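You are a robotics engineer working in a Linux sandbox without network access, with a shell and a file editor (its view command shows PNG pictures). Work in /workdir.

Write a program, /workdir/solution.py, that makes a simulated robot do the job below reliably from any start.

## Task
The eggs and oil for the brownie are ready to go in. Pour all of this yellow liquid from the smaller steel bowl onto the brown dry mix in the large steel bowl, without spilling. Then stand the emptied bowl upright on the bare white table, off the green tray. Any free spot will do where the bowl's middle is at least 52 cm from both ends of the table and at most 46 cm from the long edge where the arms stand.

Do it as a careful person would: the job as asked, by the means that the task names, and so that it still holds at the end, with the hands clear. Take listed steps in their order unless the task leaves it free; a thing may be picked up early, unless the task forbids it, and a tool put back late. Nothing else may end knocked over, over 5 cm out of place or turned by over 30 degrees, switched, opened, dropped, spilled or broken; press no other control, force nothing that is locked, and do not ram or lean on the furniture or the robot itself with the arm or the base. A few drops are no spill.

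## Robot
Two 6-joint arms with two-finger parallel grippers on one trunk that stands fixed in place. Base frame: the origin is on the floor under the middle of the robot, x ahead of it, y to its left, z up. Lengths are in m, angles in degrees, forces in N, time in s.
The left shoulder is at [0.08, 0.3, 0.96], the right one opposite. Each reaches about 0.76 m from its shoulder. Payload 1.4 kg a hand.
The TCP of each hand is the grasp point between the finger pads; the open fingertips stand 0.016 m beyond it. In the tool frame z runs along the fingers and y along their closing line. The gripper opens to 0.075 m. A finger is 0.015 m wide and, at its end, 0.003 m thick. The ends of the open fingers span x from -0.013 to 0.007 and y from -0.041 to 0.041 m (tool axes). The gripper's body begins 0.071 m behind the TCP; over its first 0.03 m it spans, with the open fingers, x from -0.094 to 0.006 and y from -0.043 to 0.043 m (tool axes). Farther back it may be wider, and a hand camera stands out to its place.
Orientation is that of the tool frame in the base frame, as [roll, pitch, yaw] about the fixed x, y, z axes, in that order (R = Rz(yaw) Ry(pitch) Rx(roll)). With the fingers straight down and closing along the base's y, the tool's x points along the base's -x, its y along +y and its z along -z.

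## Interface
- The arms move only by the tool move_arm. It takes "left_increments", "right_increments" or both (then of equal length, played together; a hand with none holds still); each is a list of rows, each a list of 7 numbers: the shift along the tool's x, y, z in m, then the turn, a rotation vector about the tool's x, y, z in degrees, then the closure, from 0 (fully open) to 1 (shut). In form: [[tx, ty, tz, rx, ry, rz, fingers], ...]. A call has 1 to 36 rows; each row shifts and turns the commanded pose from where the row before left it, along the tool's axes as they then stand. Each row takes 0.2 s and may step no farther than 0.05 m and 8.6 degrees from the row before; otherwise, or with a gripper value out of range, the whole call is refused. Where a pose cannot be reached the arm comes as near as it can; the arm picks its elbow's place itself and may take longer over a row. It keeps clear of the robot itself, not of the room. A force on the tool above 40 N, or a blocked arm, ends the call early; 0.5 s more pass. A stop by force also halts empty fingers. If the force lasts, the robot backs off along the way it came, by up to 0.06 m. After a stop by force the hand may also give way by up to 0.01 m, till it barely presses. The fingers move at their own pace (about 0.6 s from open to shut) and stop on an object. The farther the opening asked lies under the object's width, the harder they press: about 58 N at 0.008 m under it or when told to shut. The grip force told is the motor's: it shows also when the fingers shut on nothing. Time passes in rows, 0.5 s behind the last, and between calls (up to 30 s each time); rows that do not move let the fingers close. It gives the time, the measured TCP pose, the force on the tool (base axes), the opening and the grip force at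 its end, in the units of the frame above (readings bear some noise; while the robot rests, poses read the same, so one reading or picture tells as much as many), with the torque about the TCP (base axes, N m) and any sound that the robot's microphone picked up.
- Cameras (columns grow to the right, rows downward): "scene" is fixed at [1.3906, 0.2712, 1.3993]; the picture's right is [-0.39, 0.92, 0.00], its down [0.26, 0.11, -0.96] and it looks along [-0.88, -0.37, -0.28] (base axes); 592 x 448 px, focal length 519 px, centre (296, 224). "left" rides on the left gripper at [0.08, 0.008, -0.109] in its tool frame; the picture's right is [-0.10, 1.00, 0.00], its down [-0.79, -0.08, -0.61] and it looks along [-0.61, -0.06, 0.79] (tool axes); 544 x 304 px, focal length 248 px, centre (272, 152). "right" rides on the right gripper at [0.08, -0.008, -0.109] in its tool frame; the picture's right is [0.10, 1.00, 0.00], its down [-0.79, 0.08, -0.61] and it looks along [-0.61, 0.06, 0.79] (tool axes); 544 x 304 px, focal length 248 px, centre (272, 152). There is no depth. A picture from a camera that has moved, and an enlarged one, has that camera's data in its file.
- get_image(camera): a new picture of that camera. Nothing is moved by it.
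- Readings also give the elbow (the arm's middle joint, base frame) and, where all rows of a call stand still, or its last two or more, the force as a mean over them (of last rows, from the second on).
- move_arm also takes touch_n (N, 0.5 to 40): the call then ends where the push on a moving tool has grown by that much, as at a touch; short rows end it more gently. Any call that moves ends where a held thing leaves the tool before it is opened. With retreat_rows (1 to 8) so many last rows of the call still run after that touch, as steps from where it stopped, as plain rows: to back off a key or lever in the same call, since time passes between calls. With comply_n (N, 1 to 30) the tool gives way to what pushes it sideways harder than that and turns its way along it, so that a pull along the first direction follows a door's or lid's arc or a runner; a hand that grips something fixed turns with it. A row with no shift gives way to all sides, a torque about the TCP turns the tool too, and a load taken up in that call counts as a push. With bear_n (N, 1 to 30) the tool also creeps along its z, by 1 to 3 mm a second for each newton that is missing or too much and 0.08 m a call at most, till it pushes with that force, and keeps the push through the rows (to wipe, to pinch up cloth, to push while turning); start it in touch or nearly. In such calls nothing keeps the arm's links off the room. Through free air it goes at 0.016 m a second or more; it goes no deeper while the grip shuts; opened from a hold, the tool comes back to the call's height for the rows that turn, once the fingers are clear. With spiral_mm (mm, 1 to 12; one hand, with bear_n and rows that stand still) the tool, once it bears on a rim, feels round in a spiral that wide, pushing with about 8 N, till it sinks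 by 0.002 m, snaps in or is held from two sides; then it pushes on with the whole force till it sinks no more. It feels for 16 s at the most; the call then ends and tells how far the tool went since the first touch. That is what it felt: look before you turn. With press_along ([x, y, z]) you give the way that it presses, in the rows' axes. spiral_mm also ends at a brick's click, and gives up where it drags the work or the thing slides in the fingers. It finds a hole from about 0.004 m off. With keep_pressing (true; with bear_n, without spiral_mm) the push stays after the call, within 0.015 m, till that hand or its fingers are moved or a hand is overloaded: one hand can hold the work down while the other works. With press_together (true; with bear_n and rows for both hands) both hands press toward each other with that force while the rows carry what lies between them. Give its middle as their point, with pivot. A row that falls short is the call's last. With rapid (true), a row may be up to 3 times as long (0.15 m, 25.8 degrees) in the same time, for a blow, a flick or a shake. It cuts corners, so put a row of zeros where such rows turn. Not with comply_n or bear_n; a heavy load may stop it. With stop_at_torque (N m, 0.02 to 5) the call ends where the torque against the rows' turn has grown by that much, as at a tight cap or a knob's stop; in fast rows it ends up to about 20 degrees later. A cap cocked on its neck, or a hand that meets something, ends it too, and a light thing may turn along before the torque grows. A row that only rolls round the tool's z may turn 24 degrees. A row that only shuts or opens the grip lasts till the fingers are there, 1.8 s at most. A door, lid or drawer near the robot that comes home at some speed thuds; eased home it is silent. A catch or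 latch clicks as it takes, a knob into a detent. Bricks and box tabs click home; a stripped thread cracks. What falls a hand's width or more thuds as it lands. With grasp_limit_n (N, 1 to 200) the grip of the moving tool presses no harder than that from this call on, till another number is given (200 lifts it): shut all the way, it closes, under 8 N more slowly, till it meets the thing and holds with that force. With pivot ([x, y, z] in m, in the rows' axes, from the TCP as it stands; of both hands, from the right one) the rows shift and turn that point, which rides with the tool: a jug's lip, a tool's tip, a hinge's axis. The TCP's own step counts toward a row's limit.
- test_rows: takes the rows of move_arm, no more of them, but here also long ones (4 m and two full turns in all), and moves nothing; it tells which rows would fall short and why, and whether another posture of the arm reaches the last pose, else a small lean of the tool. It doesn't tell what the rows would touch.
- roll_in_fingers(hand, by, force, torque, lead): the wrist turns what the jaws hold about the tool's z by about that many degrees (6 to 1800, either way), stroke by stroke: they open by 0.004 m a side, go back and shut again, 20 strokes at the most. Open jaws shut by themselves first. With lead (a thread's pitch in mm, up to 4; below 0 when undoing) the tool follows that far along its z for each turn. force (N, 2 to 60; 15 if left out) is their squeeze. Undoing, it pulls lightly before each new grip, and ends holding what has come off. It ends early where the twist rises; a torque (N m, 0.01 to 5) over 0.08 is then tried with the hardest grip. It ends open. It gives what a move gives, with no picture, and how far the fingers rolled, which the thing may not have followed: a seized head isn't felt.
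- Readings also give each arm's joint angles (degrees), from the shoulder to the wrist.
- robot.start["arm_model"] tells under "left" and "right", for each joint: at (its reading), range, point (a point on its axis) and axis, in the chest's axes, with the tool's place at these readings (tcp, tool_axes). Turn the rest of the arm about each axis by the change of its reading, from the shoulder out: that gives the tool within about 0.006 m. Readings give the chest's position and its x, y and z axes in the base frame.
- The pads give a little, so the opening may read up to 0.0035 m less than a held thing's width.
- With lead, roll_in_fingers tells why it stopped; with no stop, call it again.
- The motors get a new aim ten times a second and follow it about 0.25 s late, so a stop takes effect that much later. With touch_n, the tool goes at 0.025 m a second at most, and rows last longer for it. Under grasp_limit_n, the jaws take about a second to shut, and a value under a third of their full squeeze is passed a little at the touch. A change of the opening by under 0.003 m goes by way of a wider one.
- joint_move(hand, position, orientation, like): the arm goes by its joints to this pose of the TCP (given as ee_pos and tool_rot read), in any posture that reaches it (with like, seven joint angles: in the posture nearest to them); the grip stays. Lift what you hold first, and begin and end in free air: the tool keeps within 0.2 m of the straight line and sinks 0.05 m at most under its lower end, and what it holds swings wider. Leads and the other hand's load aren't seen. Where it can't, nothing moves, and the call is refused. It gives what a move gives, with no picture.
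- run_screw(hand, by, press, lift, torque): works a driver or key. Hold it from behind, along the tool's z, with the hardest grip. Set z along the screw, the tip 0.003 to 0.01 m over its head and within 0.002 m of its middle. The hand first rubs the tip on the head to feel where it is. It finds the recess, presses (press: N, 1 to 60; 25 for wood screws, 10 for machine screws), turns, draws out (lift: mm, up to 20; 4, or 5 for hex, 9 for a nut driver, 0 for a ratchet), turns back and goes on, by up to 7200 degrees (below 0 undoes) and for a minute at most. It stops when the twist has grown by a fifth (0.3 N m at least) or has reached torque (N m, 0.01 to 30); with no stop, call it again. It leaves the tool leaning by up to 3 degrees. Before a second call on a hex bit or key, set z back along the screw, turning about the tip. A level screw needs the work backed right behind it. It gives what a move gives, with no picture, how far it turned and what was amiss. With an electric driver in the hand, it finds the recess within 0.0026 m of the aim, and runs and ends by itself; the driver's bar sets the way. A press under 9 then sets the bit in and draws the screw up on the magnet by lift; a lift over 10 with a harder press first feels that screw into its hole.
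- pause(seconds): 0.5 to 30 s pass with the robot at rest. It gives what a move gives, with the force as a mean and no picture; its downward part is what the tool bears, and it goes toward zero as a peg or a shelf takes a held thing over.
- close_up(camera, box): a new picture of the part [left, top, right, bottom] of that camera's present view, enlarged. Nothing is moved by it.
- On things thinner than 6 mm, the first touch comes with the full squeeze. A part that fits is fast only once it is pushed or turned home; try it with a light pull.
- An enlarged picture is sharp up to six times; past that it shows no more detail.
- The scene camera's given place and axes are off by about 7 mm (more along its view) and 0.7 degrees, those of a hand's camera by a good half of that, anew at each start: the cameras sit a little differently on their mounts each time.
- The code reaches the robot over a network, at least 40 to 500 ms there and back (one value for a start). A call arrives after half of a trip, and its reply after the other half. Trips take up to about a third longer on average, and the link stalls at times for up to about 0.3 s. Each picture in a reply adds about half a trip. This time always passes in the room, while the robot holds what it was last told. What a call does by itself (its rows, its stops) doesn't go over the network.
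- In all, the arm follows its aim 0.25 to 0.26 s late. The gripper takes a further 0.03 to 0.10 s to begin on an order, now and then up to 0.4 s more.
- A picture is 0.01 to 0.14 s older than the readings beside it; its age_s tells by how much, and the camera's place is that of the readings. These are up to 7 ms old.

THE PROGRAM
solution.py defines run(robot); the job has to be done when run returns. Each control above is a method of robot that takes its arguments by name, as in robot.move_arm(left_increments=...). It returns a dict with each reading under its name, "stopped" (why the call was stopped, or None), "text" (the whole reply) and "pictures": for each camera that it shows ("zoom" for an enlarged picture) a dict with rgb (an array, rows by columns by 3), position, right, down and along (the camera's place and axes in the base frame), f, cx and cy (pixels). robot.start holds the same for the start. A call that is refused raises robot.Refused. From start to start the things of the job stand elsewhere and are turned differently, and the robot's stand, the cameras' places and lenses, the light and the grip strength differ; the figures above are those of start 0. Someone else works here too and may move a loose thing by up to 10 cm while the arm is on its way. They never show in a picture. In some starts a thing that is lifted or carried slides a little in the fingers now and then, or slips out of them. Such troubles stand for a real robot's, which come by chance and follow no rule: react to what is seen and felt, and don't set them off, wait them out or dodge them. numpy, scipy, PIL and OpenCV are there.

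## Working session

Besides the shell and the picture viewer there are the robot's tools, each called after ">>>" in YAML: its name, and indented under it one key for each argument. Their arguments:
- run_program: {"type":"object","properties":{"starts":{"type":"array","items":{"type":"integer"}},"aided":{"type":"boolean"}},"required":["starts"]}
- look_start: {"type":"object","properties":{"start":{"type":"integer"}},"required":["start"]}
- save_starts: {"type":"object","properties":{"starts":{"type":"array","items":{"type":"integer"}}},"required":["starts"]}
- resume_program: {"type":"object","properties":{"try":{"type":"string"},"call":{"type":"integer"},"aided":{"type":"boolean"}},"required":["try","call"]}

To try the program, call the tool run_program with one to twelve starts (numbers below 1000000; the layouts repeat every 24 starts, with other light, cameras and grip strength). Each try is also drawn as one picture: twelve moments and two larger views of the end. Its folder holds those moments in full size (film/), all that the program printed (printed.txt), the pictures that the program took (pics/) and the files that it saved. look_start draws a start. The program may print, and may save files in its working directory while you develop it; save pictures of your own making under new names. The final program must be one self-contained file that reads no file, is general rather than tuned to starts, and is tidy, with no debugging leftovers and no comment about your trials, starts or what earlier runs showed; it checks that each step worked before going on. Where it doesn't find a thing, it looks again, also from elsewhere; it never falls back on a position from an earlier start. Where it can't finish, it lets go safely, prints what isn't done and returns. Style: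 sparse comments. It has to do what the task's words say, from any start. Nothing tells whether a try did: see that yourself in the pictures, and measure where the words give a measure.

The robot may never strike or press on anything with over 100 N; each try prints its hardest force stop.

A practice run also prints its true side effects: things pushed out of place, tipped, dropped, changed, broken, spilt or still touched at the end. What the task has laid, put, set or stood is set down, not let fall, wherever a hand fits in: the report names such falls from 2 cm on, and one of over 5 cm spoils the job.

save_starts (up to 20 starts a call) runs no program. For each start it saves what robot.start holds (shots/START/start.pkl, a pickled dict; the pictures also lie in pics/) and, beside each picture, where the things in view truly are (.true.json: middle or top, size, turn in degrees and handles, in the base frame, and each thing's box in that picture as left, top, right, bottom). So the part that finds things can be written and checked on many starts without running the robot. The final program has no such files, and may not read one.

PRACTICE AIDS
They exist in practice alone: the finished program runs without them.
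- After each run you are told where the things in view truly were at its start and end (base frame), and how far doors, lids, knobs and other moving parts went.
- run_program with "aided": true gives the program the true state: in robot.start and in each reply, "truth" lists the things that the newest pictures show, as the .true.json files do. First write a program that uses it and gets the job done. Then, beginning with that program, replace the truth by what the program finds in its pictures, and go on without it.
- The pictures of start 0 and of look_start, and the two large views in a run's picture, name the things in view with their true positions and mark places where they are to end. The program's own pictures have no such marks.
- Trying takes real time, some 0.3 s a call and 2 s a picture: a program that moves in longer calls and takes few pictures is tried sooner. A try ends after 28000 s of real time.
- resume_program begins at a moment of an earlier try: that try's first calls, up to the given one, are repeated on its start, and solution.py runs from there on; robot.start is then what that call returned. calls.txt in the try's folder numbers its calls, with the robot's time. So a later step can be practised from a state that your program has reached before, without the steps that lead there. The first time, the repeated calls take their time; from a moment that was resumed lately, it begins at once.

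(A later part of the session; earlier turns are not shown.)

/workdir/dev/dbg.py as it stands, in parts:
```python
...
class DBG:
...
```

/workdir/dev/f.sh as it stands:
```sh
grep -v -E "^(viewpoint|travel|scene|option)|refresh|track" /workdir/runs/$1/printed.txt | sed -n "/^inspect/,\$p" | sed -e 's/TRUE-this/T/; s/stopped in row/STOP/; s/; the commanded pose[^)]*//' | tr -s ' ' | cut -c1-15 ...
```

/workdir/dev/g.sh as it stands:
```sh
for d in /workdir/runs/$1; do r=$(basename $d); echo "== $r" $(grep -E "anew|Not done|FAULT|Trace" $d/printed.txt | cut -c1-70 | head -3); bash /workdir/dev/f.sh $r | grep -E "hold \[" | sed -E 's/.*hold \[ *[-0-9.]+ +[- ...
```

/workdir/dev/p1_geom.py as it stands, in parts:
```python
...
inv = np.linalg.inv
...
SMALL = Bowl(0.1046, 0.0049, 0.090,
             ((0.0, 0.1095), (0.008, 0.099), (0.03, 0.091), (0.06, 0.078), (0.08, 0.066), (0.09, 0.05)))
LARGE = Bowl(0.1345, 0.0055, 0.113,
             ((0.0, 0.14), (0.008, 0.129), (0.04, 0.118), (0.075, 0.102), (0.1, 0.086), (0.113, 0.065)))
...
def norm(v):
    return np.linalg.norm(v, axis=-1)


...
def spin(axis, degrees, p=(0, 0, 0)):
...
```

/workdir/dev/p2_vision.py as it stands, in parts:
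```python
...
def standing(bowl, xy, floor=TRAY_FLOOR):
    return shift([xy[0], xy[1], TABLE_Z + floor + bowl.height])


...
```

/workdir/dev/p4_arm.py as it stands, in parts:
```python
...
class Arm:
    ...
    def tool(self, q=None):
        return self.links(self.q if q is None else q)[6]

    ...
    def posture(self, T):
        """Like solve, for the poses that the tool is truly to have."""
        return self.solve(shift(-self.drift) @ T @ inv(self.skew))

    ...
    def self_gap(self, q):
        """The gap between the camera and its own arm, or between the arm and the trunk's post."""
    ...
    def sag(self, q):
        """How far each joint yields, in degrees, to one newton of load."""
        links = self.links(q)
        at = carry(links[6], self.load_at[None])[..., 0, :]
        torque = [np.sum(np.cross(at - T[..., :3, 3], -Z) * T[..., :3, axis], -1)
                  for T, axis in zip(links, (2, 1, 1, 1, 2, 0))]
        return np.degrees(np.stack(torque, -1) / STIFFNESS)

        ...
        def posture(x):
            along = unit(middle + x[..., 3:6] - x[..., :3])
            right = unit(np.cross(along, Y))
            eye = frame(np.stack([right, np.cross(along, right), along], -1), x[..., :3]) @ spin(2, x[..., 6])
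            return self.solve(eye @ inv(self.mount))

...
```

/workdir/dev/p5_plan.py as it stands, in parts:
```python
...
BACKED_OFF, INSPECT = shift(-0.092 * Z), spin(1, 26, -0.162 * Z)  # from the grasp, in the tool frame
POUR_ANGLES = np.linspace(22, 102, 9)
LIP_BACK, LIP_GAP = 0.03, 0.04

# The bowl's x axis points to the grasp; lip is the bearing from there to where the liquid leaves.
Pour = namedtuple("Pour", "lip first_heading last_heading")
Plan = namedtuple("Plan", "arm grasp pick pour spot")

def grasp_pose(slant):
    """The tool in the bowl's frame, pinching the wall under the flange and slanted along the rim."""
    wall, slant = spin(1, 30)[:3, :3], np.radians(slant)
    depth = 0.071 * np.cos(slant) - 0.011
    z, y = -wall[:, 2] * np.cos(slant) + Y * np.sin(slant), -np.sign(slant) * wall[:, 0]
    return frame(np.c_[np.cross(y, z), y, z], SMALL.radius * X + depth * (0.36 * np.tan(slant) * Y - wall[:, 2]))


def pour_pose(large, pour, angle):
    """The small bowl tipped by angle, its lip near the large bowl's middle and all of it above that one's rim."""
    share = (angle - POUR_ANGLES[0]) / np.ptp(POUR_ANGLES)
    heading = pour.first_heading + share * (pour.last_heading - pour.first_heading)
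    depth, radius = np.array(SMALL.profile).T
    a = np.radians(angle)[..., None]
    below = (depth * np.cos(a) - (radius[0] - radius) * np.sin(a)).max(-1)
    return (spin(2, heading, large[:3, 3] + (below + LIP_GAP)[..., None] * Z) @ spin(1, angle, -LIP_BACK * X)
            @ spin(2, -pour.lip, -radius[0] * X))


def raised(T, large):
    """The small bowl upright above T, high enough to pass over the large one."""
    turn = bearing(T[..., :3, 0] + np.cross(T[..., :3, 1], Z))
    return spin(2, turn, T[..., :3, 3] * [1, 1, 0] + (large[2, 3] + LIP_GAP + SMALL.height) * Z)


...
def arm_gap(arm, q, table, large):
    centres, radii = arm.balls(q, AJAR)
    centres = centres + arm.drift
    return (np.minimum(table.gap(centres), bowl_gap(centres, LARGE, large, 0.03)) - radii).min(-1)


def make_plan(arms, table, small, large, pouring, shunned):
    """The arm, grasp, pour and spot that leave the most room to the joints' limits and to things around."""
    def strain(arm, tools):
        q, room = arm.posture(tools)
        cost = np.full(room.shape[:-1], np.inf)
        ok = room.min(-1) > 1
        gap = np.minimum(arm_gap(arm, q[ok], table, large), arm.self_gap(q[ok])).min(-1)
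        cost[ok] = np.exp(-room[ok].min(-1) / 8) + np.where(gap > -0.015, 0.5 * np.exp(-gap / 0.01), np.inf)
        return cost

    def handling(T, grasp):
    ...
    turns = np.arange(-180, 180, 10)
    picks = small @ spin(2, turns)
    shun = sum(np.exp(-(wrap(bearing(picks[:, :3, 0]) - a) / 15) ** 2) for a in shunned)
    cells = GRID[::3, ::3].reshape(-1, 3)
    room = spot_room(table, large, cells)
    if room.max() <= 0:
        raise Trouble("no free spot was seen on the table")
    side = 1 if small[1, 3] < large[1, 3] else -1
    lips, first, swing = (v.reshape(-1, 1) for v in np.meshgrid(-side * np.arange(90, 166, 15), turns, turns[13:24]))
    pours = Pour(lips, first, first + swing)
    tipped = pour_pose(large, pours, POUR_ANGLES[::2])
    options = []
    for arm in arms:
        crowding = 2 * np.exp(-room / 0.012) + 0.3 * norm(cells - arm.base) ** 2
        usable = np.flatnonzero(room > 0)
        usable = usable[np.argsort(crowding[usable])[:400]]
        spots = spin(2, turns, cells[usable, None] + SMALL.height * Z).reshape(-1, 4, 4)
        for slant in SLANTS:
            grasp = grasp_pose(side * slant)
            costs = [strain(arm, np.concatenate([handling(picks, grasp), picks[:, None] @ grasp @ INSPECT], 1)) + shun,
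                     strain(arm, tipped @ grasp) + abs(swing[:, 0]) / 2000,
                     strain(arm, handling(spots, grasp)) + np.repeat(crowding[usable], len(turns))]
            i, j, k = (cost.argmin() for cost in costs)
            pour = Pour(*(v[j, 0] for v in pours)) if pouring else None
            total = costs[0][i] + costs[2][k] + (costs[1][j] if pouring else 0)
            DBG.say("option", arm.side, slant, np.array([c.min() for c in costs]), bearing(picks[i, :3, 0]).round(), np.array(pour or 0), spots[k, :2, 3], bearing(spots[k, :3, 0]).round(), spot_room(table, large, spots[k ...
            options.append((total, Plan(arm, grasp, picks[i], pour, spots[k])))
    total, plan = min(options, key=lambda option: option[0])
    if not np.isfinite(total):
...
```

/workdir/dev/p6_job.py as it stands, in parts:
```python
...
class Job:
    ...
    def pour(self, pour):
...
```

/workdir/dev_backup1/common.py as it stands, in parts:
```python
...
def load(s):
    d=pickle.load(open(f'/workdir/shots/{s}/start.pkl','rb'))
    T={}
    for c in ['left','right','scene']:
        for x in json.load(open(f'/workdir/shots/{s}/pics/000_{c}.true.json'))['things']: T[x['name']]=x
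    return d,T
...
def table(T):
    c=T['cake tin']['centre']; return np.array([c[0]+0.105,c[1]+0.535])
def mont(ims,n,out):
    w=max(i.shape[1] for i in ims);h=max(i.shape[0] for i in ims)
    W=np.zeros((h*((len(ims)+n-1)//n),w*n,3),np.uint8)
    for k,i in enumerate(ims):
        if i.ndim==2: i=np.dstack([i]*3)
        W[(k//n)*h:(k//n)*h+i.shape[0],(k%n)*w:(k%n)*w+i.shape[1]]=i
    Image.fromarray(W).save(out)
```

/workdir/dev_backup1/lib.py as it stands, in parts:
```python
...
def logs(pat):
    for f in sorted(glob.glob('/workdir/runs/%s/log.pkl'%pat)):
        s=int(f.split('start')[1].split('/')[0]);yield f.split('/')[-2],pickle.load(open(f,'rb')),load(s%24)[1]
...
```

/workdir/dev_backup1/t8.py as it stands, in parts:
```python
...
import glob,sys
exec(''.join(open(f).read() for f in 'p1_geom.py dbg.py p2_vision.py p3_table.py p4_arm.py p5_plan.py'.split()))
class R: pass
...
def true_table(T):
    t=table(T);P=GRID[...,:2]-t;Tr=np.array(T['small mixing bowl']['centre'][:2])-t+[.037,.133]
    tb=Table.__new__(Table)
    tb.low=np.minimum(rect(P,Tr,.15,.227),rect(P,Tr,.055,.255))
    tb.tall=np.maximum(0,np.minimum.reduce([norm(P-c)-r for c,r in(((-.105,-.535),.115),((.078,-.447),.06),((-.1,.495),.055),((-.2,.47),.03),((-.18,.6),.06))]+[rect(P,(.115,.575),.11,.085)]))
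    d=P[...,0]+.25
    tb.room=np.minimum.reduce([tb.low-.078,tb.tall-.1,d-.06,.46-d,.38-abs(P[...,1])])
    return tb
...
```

```bash
cd /workdir/dev; python3 - <<'E'
s=open('p5_plan.py').read()
s=s.replace('''# The bowl's x axis points to the grasp; lip is the bearing from there to where the liquid leaves.
Pour = namedtuple("Pour", "lip first_heading last_heading")''','''# The bowl's x axis points to the grasp; lip is the bearing from there to where the liquid leaves.
# The tipping may begin nearer to the robot, by shortcut, to spare reach.
Pour = namedtuple("Pour", "lip first_heading last_heading shortcut")''')
s=s.replace('''    return (spin(2, heading, large[:3, 3] + (below + LIP_GAP)[..., None] * Z) @ spin(1, angle, -LIP_BACK * X)
            @ spin(2, -pour.lip, -radius[0] * X))
''','''    nearer = pour.shortcut * np.maximum(0, 1 - 2 * share)
    middle = large[:3, 3] + (below + LIP_GAP)[..., None] * Z - nearer[..., None] * X
    return spin(2, heading, middle) @ spin(1, angle, -LIP_BACK * X) @ spin(2, -pour.lip, -radius[0] * X)
''')
s=s.replace('''    def strain(arm, tools):
        q, room = arm.posture(tools)
        cost = np.full(room.shape[:-1], np.inf)
        ok = room.min(-1) > 1
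        gap = np.minimum(arm_gap(arm, q[ok], table, large), arm.self_gap(q[ok])).min(-1)
        cost[ok] = np.exp(-room[ok].min(-1) / 8) + np.where(gap > -0.015, 0.5 * np.exp(-gap / 0.01), np.inf)
        return cost
''','''    def strain(arm, tools):
        q, room = arm.posture(tools)
        cost = np.full(room.shape[:-1], np.inf)
        ok = room.min(-1) > 1
        gap = np.minimum(arm_gap(arm, q[ok], table, large), arm.self_gap(q[ok])).min(-1)
        cost[ok] = np.exp(-room[ok].min(-1) / 8) + np.where(gap > -0.015, 0.5 * np.exp(-gap / 0.01), np.inf)
        return cost
''')
s=s.replace('''    lips, first, swing = (v.reshape(-1, 1) for v in np.meshgrid(-side * np.arange(90, 166, 15), turns, turns[13:24]))
    pours = Pour(lips, first, first + swing)''','''    choices = np.meshgrid(-side * np.arange(100, 161, 10), turns, turns[12:25:2], (0.0, 0.035, 0.07))
    lips, first, swing, shortcut = (v.reshape(-1, 1) for v in choices)
    pours = Pour(lips, first, first + swing, shortcut)''')
s=s.replace("abs(swing[:, 0]) / 2000,","abs(swing[:, 0]) / 2000 + 2 * shortcut[:, 0],")
open('p5_plan.py','w').write(s)
E
cat > t11.py <<'E'
from t8 import *
import t8
t8.SLANTS=(36,42,48,54)
def lagof(arm,T,g,load):
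    arm.load_at=(inv(g)@[0,0,-.06,1])[:3];q=arm.posture(T@g)[0]
    return (1000*norm((arm.tool(q-load*arm.sag(q))-arm.tool(q))[...,:3,3])).round()
for s in range(24):
    r=R();r.start,T=load(s);tb=true_table(T)
    S,L=[standing(b,T[n+' mixing bowl']['centre']) for b,n in((SMALL,'small'),(LARGE,'large'))]
    arms=[Arm(r,'right'),Arm(r,'left')];O=[]
    DBG.say=lambda *a:O.append(a)
    try: p=make_plan(arms,tb,S,L,True,[])
    except Trouble as x: pass
    side=min(O,key=lambda o:o[3].sum())[1];arm=arms[side=='left']
    print(s,side[0],S[:2,3],' | '.join(' '.join('%.2f'%c for c in o[3])+' %d %d'%(o[5][3]*1000,lagof(arm,pour_pose(L,Pour(*o[5]),POUR_ANGLES[:3]),grasp_pose(o[2]),5.7).max()) for o in O if o[1]==side))
E
time python3 t11.py
```

```text
0 r [ 0.5   -0.161] 0.75 0.20 0.53 35 52 | 0.42 0.17 0.50 35 68 | 0.23 0.09 0.49 0 59 | 0.12 0.05 0.49 0 55
1 r [ 0.532 -0.23 ] 0.83 0.15 1.66 35 58 | 0.44 0.12 1.45 0 54 | 0.23 0.06 1.22 0 60 | 0.12 0.03 0.99 0 61
2 r [ 0.486 -0.111] 0.72 0.32 1.15 70 57 | 0.41 0.23 1.12 70 64 | 0.23 0.15 1.11 35 53 | 0.12 0.09 1.11 0 57
3 r [ 0.442 -0.161] 0.79 0.09 inf 0 53 | 0.45 0.05 inf 0 56 | 0.24 0.04 inf 0 56 | 0.13 0.02 1.09 0 66
4 r [ 0.487 -0.161] 0.75 0.17 0.56 35 55 | 0.42 0.14 0.53 35 54 | 0.23 0.06 0.52 0 58 | 0.12 0.04 0.52 0 54
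5 r [ 0.532 -0.158] 0.74 0.34 0.14 70 58 | 0.41 0.23 0.11 70 65 | 0.22 0.16 0.09 35 60 | 0.12 0.11 0.08 0 64
6 r [ 0.532 -0.26 ] 0.90 0.13 1.08 35 55 | 0.46 0.07 0.93 0 56 | 0.24 0.05 0.82 0 62 | 0.12 0.02 0.69 0 62
7 l [ 0.518 -0.011] 0.95 0.03 2.66 0 54 | 0.60 0.02 1.72 0 55 | 0.35 0.02 1.47 0 59 | 0.20 0.01 1.23 0 60
8 r [ 0.484 -0.161] 0.75 0.17 0.64 35 55 | 0.42 0.13 0.61 0 56 | 0.23 0.06 0.60 0 58 | 0.12 0.04 0.60 0 62
9 r [ 0.597 -0.211] 0.83 0.53 0.28 70 60 | 0.43 0.31 0.25 70 64 | 0.23 0.27 0.23 70 56 | 0.12 0.16 0.22 35 60
10 r [ 0.387 -0.161] 0.92 0.04 0.62 0 48 | 0.53 0.03 0.60 0 63 | 0.29 0.02 0.50 0 58 | 0.24 0.02 0.41 0 67
11 r [ 0.582 -0.3  ] 0.93 0.18 1.00 35 57 | 0.50 0.16 0.84 35 60 | 0.24 0.08 0.73 0 55 | 0.12 0.05 0.65 0 60
12 r [ 0.508 -0.211] 0.80 0.14 0.96 35 60 | 0.44 0.09 0.93 0 55 | 0.23 0.05 0.91 0 56 | 0.12 0.03 0.91 0 58
13 r [ 0.49  -0.161] 0.75 0.18 1.15 35 56 | 0.42 0.15 1.12 35 54 | 0.23 0.07 1.10 0 58 | 0.12 0.04 1.10 0 54
14 r [ 0.598 -0.211] 0.83 0.54 0.27 70 60 | 0.43 0.32 0.24 70 64 | 0.23 0.27 0.23 70 71 | 0.12 0.16 0.21 35 60
15 r [ 0.532 -0.269] 0.93 0.12 0.89 0 57 | 0.47 0.07 0.79 0 56 | 0.24 0.05 0.73 0 62 | 0.12 0.02 0.69 0 62
16 r [ 0.532 -0.214] 0.80 0.18 2.34 35 57 | 0.43 0.16 1.92 35 60 | 0.23 0.07 1.62 0 55 | 0.12 0.04 1.19 0 60
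17 l [ 0.582 -0.031] 1.67 0.08 inf 0 54 | 0.98 0.05 2.03 0 56 | 0.54 0.03 1.58 0 57 | 0.29 0.02 1.00 0 66
18 r [ 0.603 -0.161] 0.80 inf 0.24 0 89 | 0.44 0.83 0.21 70 61 | 0.23 0.40 0.20 70 63 | 0.12 0.34 0.19 70 76
19 r [ 0.532 -0.218] 0.81 0.17 1.99 35 58 | 0.43 0.15 1.66 35 51 | 0.23 0.07 1.47 0 55 | 0.12 0.04 1.16 0 60
20 r [ 0.464 -0.161] 0.77 0.14 0.73 0 55 | 0.43 0.07 0.70 0 54 | 0.24 0.05 0.69 0 60 | 0.13 0.02 0.70 0 60
21 r [ 0.582 -0.207] 0.80 0.46 1.66 70 60 | 0.43 0.26 1.63 70 62 | 0.23 0.23 1.62 70 55 | 0.12 0.13 1.62 35 58
22 r [ 0.532 -0.298] 0.94 0.08 0.63 0 59 | 0.50 0.05 0.57 0 57 | 0.25 0.04 0.53 0 54 | 0.12 0.02 0.43 0 63
23 r [ 0.532 -0.23 ] 0.83 0.16 0.24 35 58 | 0.44 0.12 0.21 0 54 | 0.23 0.07 0.19 0 60 | 0.12 0.03 0.18 0 61
real	0m14.382s
user	0m13.327s
sys	0m1.252s
```

```bash
cd /workdir/dev; cat common.py | head -30; python3 - <<'E'
from t8 import *
r=R();r.start,T=load(3)
for k,v in T.items(): print(k,{a:b for a,b in v.items() if a not in('name','box')})
for s in (3,16,17,7,1,21,2):
    r=R();r.start,T=load(s);tb=true_table(T)
    S,L=[standing(b,T[n+' mixing bowl']['centre']) for b,n in((SMALL,'small'),(LARGE,'large'))]
    arms=[Arm(r,'right'),Arm(r,'left')];O=[]
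    DBG.say=lambda *a:O.append(a)
    p=make_plan(arms,tb,S,L,True,[])
    print(s,'table',table(T),'small',S[:2,3])
    for o in O:
        if o[1]!=p.arm.side or not np.isfinite(o[3][2]): continue
        g=grasp_pose(o[2]);sp=spin(2,o[7],[*o[6],.99])
        q,room=p.arm.posture(np.stack([sp@g,sp@g@BACKED_OFF,raised(sp,L)@g]))
        print('  ',o[2],o[3],o[6],o[7],'sroom %.3f'%o[8],room.round(),arm_gap(p.arm,q,tb,L),p.arm.self_gap(q),q[1].round())
E
```

```text
import json,pickle,numpy as np,cv2
from PIL import Image
def load(s):
    d=pickle.load(open(f'/workdir/shots/{s}/start.pkl','rb'))
    T={}
    for c in ['left','right','scene']:
        for x in json.load(open(f'/workdir/shots/{s}/pics/000_{c}.true.json'))['things']: T[x['name']]=x
    return d,T
def loadpic(f):
    p={k:(np.array(v) if isinstance(v,list) else v) for k,v in json.load(open(f.replace('.png','.json'))).items()}
    p['rgb']=np.array(Image.open(f).convert('RGB'))
    return p
def proj(p,X):
    d=np.asarray(X,float)-p['position']
    z=d@p['along']
    return np.stack([p['cx']+p['f']*(d@p['right'])/z,p['cy']+p['f']*(d@p['down'])/z],-1),z
def table(T):
    c=T['cake tin']['centre']; return np.array([c[0]+0.105,c[1]+0.535])
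def mont(ims,n,out):
    w=max(i.shape[1] for i in ims);h=max(i.shape[0] for i in ims)
    W=np.zeros((h*((len(ims)+n-1)//n),w*n,3),np.uint8)
    for k,i in enumerate(ims):
        if i.ndim==2: i=np.dstack([i]*3)
        W[(k//n)*h:(k//n)*h+i.shape[0],(k%n)*w:(k%n)*w+i.shape[1]]=i
    Image.fromarray(W).save(out)
small mixing bowl {'centre': [0.442, -0.161, 0.95], 'size': [0.219, 0.219, 0.092], 'yaw': 90.0, 'tilt': 0, 'foot_top_z': [0.904, 0.996]}
large mixing bowl {'centre': [0.482, 0.084, 0.961], 'size': [0.28, 0.28, 0.115], 'yaw': 90.0, 'tilt': 0, 'foot_top_z': [0.904, 1.019]}
white table {'top': [0.62, -0.05, 0.9], 'size': [0.8, 0.44], 'yaw': 90.0}
hazelnut dish {'centre': [0.52, 0.445, 0.923], 'size': [0.09, 0.088, 0.046], 'yaw': 90.0, 'tilt': 0, 'foot_top_z': [0.9, 0.946]}
fork {'centre': [0.534, 0.143, 0.98], 'size': [0.198, 0.028, 0.017], 'yaw': -111.0, 'tilt': 138, 'foot_top_z': [0.908, 1.052]}
cake tin {'centre': [0.515, -0.585, 0.937], 'size': [0.21, 0.207, 0.075], 'yaw': 90.0, 'tilt': 0, 'foot_top_z': [0.9, 0.975]}
lid {'centre': [0.44, 0.55, 1.02], 'size': [0.086, 0.086, 0.018], 'yaw': 75.0, 'tilt': 0, 'foot_top_z': [1.011, 1.029]}
serving tray {'centre': [0.479, -0.028, 0.915], 'size': [0.497, 0.29, 0.03], 'yaw': 90.0, 'tilt': 0, 'foot_top_z': [0.9, 0.93], 'handles': [[0.477, -0.271, 0.926], [0.481, 0.214, 0.926]]}
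silicone spatula {'centre': [0.515, -0.745, 0.906], 'size': [0.266, 0.054, 0.013], 'yaw': -178.0, 'tilt': 0, 'foot_top_z': [0.9, 0.913], 'handles': [[0.564, -0.743, 0.907]]}
cereal bowl {'centre': [0.698, -0.497, 0.931], 'size': [0.135, 0.133, 0.061], 'yaw': 90.0, 'tilt': 0, 'foot_top_z': [0.9, 0.961]}
3 table [ 0.62 -0.05] small [ 0.442 -0.161]
   54 [0.132 0.024 1.086] [ 0.714 -0.316] -140.0 sroom 0.022 [45. 63.  5.] [0.015 0.057 0.121] [0.132 0.135 0.132] [ -1.  17.  97.  10. -25.  51.]
16 table [0.57 0.  ] small [ 0.532 -0.214]
   42 [0.432 0.157 1.92 ] [0.39  0.236] -100.0 sroom 0.010 [45. 44.  1.] [0.017 0.084 0.068] [0.118 0.092 0.119] [ 65.  19.  87.  35. -33.  74.]
   54 [0.119 0.044 1.191] [0.402 0.248] -90.0 sroom 0.022 [49. 51.  8.] [0.003 0.075 0.058] [0.121 0.095 0.122] [ 65.  17.  95.  17. -37.  62.]
17 table [0.62 0.  ] small [ 0.582 -0.031]
   42 [0.979 0.051 2.03 ] [ 0.438 -0.208] 160.0 sroom 0.008 [44. 56.  1.] [0.025 0.084 0.182] [0.122 0.134 0.123] [-54.  17.  91.  26. -21.  59.]
   54 [0.29  0.025 0.998] [ 0.45 -0.22] 170.0 sroom 0.019 [47. 65.  7.] [0.035 0.082 0.185] [0.121 0.133 0.122] [-53.  16.  99.   9. -23.  50.]
7 table [0.62 0.1 ] small [ 0.518 -0.011]
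   42 [0.596 0.022 1.716] [ 0.438 -0.196] 160.0 sroom 0.008 [48. 58.  5.] [0.025 0.084 0.18 ] [0.125 0.134 0.126] [-52.  15.  93.  26. -21.  60.]
   54 [0.201 0.015 1.227] [ 0.45  -0.208] 170.0 sroom 0.012 [51. 65. 10.] [0.016 0.064 0.168] [0.124 0.134 0.124] [-52.  14. 101.   9. -23.  50.]
1 table [0.57 0.  ] small [ 0.532 -0.23 ]
   42 [0.439 0.121 1.453] [0.39  0.212] -100.0 sroom 0.009 [51. 45. 10.] [0.017 0.084 0.065] [0.125 0.1   0.124] [ 63.  14.  93.  33. -32.  73.]
   54 [0.119 0.033 0.994] [0.402 0.236] -90.0 sroom 0.022 [54. 51. 12.] [0.004 0.075 0.059] [0.124 0.099 0.124] [ 64.  15.  99.  16. -37.  62.]
21 table [ 0.62 -0.05] small [ 0.582 -0.207]
   42 [0.426 0.259 1.631] [ 0.438 -0.376] -130.0 sroom 0.003 [43. 46. 42.] [0.025 0.084 0.116] [0.111 0.097 0.104] [-43. -25. 129.  31.  24.  19.]
   54 [0.118 0.13  1.615] [ 0.438 -0.376] -130.0 sroom 0.003 [33. 32. 56.] [0.035 0.082 0.125] [0.114 0.081 0.113] [-39. -38. 143.  18.  17.  25.]
2 table [0.62 0.  ] small [ 0.486 -0.111]
   42 [0.413 0.233 1.123] [ 0.438 -0.316] -130.0 sroom 0.008 [37. 40. 43.] [0.025 0.084 0.119] [0.114 0.091 0.11 ] [-28. -35. 135.  32.  13.  30.]
   54 [0.121 0.088 1.11 ] [ 0.438 -0.316] -120.0 sroom 0.008 [33. 32. 55.] [0.032 0.082 0.12 ] [0.113 0.074 0.113] [-33. -39. 143.  19.  19.  24.]
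```

```bash
cd /workdir/dev; bash g.sh '015*'; python3 - <<'E'
from lib import *
for pat in ('016*','015_start80','015_start72'):
  for name,log,T in logs(pat):
    print(name)
    n=0
    for e in log:
        if e['kind']=='move' and (e['load']>0 or 0.005<e['reply'][e['side']+'_width']<0.03):
            t={x['name']:x for x in e['reply'].get('truth',[])}
            s,l=t.get('small mixing bowl'),t.get('large mixing bowl')
            if s and l: print('  ',e['n'],e['reply']['clock'],s['centre'],s['tilt'],s['foot_top_z'],l['centre'],l['tilt'],'dist',np.hypot(*(np.array(s['centre'])-l['centre'])[:2]).round(3),e['reply'][e['side']+'_force'])
            n+=1
            if n>3: break
E
```

```text
== 015_start49 FAULT stopped in row 7 (right hand): the arm was blocked; the commande FAULT stopped in row 7 (right hand): the arm was blocked; the commande
-0.017 -0.018 -0.018 -0.017 -0.017 -0.021
48,101 58,101 54,101 51,101 58,101 60,101 60,101 54,103 54,103 53,103 117,103 76,101 109,103 81,101 72,101 65,101 37,101
== 015_start60
-0.021 -0.02 -0.015 -0.021 -0.02 -0.022
46,105 59,105 52,105 51,105 58,105 59,105 62,105 58,105 52,105 39,105 43,105 41,105 44,105 22,105
== 015_start65 FAULT stopped in row 11 (left hand): the arm was blocked; the commande
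-0.023 -0.019 -0.019 -0.02 -0.022 -0.024
56,105 106,105 82,105 62,105 56,105 63,105 67,105 61,105 56,105 58,105 53,105 50,105 58,105 69,105 68,105 33,105
== 015_start72 FAULT stopped in row 8 (right hand): the held thing left the tool; the Taking the job up anew: the right arm stopped early (stopped in row 8 Not done: the liquid isn't poured, because the two steel bowls weren't
-0.024
49,1 60,1 54,1 2,0
== 015_start74
-0.017 -0.018 -0.016 -0.02 -0.02 -0.023
49,105 60,105 56,105 56,105 61,105 64,101 63,101 69,101 63,101 54,101 40,101 44,101 46,101 43,101 21,101
== 015_start75
-0.018 -0.019 -0.014 -0.02 -0.02 -0.02
40,101 51,101 53,101 50,101 54,101 53,101 56,101 52,101 45,101 35,101 38,101 37,101 38,101 17,101
== 015_start76
-0.022 -0.021 -0.023 -0.012 -0.011 -0.012
49,107 60,107 56,107 54,107 59,107 57,107 61,107 58,107 51,104 46,107 45,107 45,107 46,107 23,107
== 015_start77
-0.022 -0.023 -0.016 -0.016 -0.018 -0.017
51,104 61,104 58,104 53,104 56,104 57,104 58,104 54,104 52,104 44,103 48,103 49,103 51,101 23,101
== 015_start78 FAULT stopped in row 8 (right hand): the arm was blocked; the commande
-0.013 -0.011 -0.01 -0. -0. -0.014
44,101 57,101 52,101 49,101 56,101 54,101 57,099 56,099 58,099 61,099 73,099 115,099 83,099 67,099 70,099 35,099
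== 015_start80 FAULT stopped in row 7 (right hand): the held thing left the tool; the Taking the job up anew: the right arm stopped early (stopped in row 7
-0.023 -0.023 -0.023 -0.023 -0.023 -0.023 -0.022 -0.022 -0.022 -0.011 -0.013
48,105 22,082 27,027 37,027 34,027 41,027 25,025 25,025 23,021 16,021 16,021 33,023 75,023 20,0 30,099 26,099 28,099 26,099 26,099 24,099 25,101 24,101 24,101 30,101 30,101 29,099 40,099 41,099 42,099 34,099 24,099
016_start60
   32 82.9 [0.51, -0.213, 0.951] 2 [0.901, 1.001] [0.548, 0.034, 0.961] 0 dist 0.25 [-2.2, -0.2, -0.6]
   33 85.7 [0.509, -0.213, 0.952] 2 [0.901, 1.002] [0.548, 0.034, 0.961] 0 dist 0.25 [-0.8, 0.1, -5.4]
   34 88.4 [0.508, -0.234, 0.976] 2 [0.925, 1.027] [0.548, 0.034, 0.961] 0 dist 0.271 [1.3, 0.2, -4.8]
   38 93.4 [0.508, -0.231, 1.038] 1 [0.989, 1.086] [0.548, 0.034, 0.961] 0 dist 0.268 [0.8, -0.2, -4.4]
016_start72
   30 60.9 [0.501, -0.163, 0.952] 3 [0.901, 1.003] [0.54, 0.084, 0.961] 0 dist 0.25 [-0.2, 0.8, -0.6]
   31 63.2 [0.499, -0.163, 0.952] 2 [0.901, 1.003] [0.54, 0.084, 0.961] 0 dist 0.25 [-0.4, 0.2, -4.7]
   32 65.6 [0.497, -0.183, 0.976] 2 [0.926, 1.026] [0.54, 0.084, 0.961] 0 dist 0.27 [0.3, 0.5, -5.4]
   36 68.3 [0.496, -0.179, 1.035] 1 [0.986, 1.084] [0.54, 0.084, 0.961] 0 dist 0.267 [-1.4, 0.1, -6.8]
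016_start76
   30 64.4 [0.501, -0.159, 0.953] 4 [0.899, 1.006] [0.527, 0.084, 0.961] 0 dist 0.244 [-2.0, 0.1, 1.2]
   31 66.9 [0.501, -0.16, 0.953] 4 [0.899, 1.006] [0.527, 0.084, 0.961] 0 dist 0.245 [-0.5, 0.2, -4.6]
   32 69.3 [0.498, -0.18, 0.979] 3 [0.926, 1.031] [0.527, 0.084, 0.961] 0 dist 0.266 [1.6, 0.5, -4.4]
   36 72.7 [0.485, -0.181, 1.026] 2 [0.976, 1.076] [0.527, 0.084, 0.961] 0 dist 0.268 [0.5, 1.2, -5.3]
016_start77
016_start78
   30 65.9 [0.531, -0.262, 0.952] 3 [0.897, 1.008] [0.572, -0.015, 0.961] 0 dist 0.25 [-0.1, -0.2, 1.7]
   31 68.5 [0.529, -0.262, 0.952] 3 [0.899, 1.006] [0.572, -0.015, 0.961] 0 dist 0.251 [1.0, 0.1, -3.3]
   32 71.0 [0.528, -0.284, 0.976] 3 [0.922, 1.029] [0.572, -0.015, 0.961] 0 dist 0.273 [0.3, -0.8, -6.2]
   36 74.6 [0.529, -0.279, 1.037] 0 [0.99, 1.083] [0.572, -0.015, 0.961] 0 dist 0.267 [-0.6, 0.2, -7.5]
016_start80
   30 66.7 [0.487, -0.163, 0.952] 3 [0.9, 1.005] [0.524, 0.084, 0.961] 0 dist 0.25 [-0.5, -0.7, -0.1]
   31 69.3 [0.486, -0.163, 0.953] 4 [0.899, 1.006] [0.524, 0.084, 0.961] 0 dist 0.25 [2.4, 0.4, -2.9]
   32 71.9 [0.489, -0.171, 0.975] 6 [0.913, 1.037] [0.524, 0.084, 0.961] 0 dist 0.257 [-0.7, 0.5, -3.2]
   36 75.6 [0.469, -0.2, 0.969] 29 [0.874, 1.064] [0.524, 0.083, 0.961] 0 dist 0.288 [-0.5, -0.3, -2.3]
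015_start80
   30 68.8 [0.486, -0.163, 0.953] 4 [0.899, 1.006] [0.524, 0.084, 0.961] 0 dist 0.25 [-0.2, 0.7, -0.7]
   31 71.4 [0.485, -0.163, 0.953] 4 [0.899, 1.007] [0.524, 0.084, 0.961] 0 dist 0.25 [-0.2, 1.7, -3.8]
   32 73.9 [0.495, -0.17, 0.961] 17 [0.872, 1.05] [0.524, 0.084, 0.961] 0 dist 0.256 [-0.5, -0.9, -2.9]
   36 77.7 [0.454, -0.196, 0.977] 49 [0.831, 1.123] [0.524, 0.083, 0.961] 0 dist 0.288 [3.3, 0.7, -1.8]
015_start72
   30 61.6 [0.501, -0.162, 0.952] 3 [0.898, 1.007] [0.54, 0.084, 0.961] 0 dist 0.249 [-0.3, 0.2, 0.5]
   31 63.9 [0.5, -0.163, 0.952] 3 [0.898, 1.006] [0.54, 0.084, 0.961] 0 dist 0.25 [-1.1, 0.7, -7.1]
   32 66.3 [0.5, -0.181, 0.983] 3 [0.928, 1.038] [0.54, 0.084, 0.961] 0 dist 0.268 [2.4, -0.7, -5.2]
   36 69.1 [0.495, -0.18, 1.038] 1 [0.991, 1.085] [0.54, 0.084, 0.961] 0 dist 0.268 [-0.6, -0.5, -6.8]
```

```bash
cd /workdir/dev; python3 - <<'E'
from lib import *
for pat in ('016_start80','015_start80'):
  for name,log,T in logs(pat):
    for e in log:
        if e['kind']=='draw' and e['n']>30 and e['n']<42: print(e['n'],e['truth']['small mixing bowl'])
E
ls ../runs/016_start80/pics | tail -22 | paste -s -d' '; python3 - <<'E'
import json,glob
for f in sorted(glob.glob('/workdir/runs/016_start80/pics/*.true.json'))[-8:]:
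    print(f[-24:],[(x['centre'],x['tilt']) for x in json.load(open(f))['things'] if x['name'].startswith('small')])
E
```

```text
35 {'name': 'small mixing bowl', 'centre': [0.489, -0.172, 0.975], 'size': [0.219, 0.219, 0.092], 'yaw': 85.0, 'tilt': 6, 'foot_top_z': [0.913, 1.037]}
35 {'name': 'small mixing bowl', 'centre': [0.495, -0.17, 0.961], 'size': [0.219, 0.219, 0.092], 'yaw': 87.0, 'tilt': 17, 'foot_top_z': [0.872, 1.05]}
40 {'name': 'small mixing bowl', 'centre': [0.445, -0.214, 1.025], 'size': [0.219, 0.219, 0.092], 'yaw': 103.0, 'tilt': 53, 'foot_top_z': [0.874, 1.175]}
024_left.json 024_left.png 027_right.json 027_right.png 028_left.json 028_left.png 029_zoom.json 029_zoom.png 032_left.json 032_left.png 033_zoom.json 033_zoom.png 037_left.json 037_left.png 038_zoom.json 038_zoom.png 044_left.json 044_left.png 045_zoom.json 045_zoom.png 046_zoom.json 046_zoom.png
```

```bash
cd /workdir/dev; python3 - <<'E'
from common import *
d='/workdir/runs/016_start80/'
a=np.array(Image.open(d+'pics/045_zoom.png').convert('RGB'));b=np.array(Image.open(d+'pics/044_left.png').convert('RGB'))
print(a.shape,b.shape)
b=cv2.resize(b,None,fx=1.6,fy=1.6,interpolation=cv2.INTER_CUBIC);a=cv2.resize(a,None,fx=1.4,fy=1.4,interpolation=cv2.INTER_CUBIC)
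mont([a,b],1,'/tmp/a.png')
E
```

```text
(448, 592, 3) (304, 544, 3)
```

View /tmp/a.png

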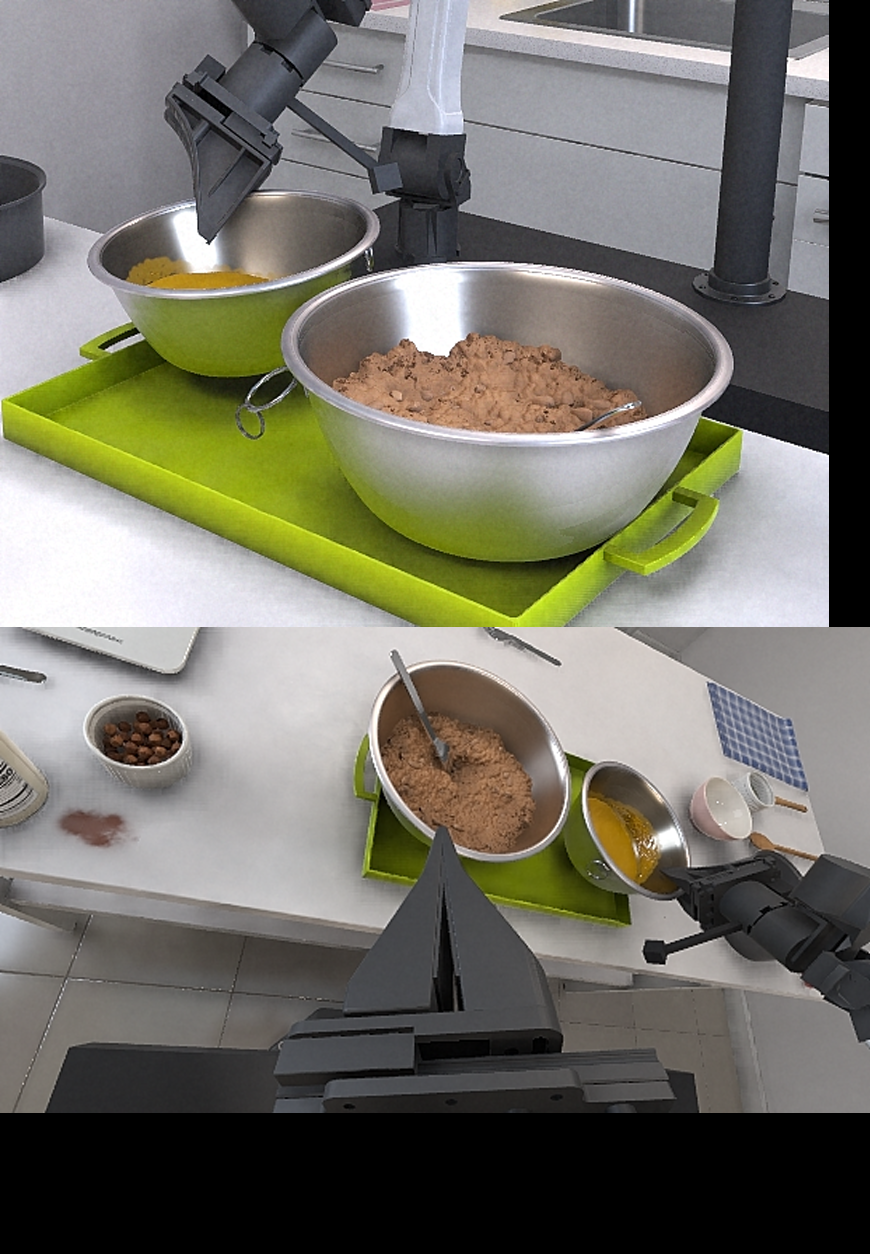

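```bash
cd /workdir/dev; python3 - <<'E'
from lib import *
for name,log,T in logs('016_start80'):
    e=[e for e in log if e['kind']=='draw' and e['n']==35][0]
    b,a=[v['rgb'] for v in e['views']]
b=cv2.resize(b[40:220,220:520],None,fx=2.6,fy=2.6,interpolation=cv2.INTER_CUBIC);a=cv2.resize(a[40:340,20:420],None,fx=2,fy=2,interpolation=cv2.INTER_CUBIC)
mont([a,b],1,'/tmp/a.png')
E
```

```text
(no output)
```

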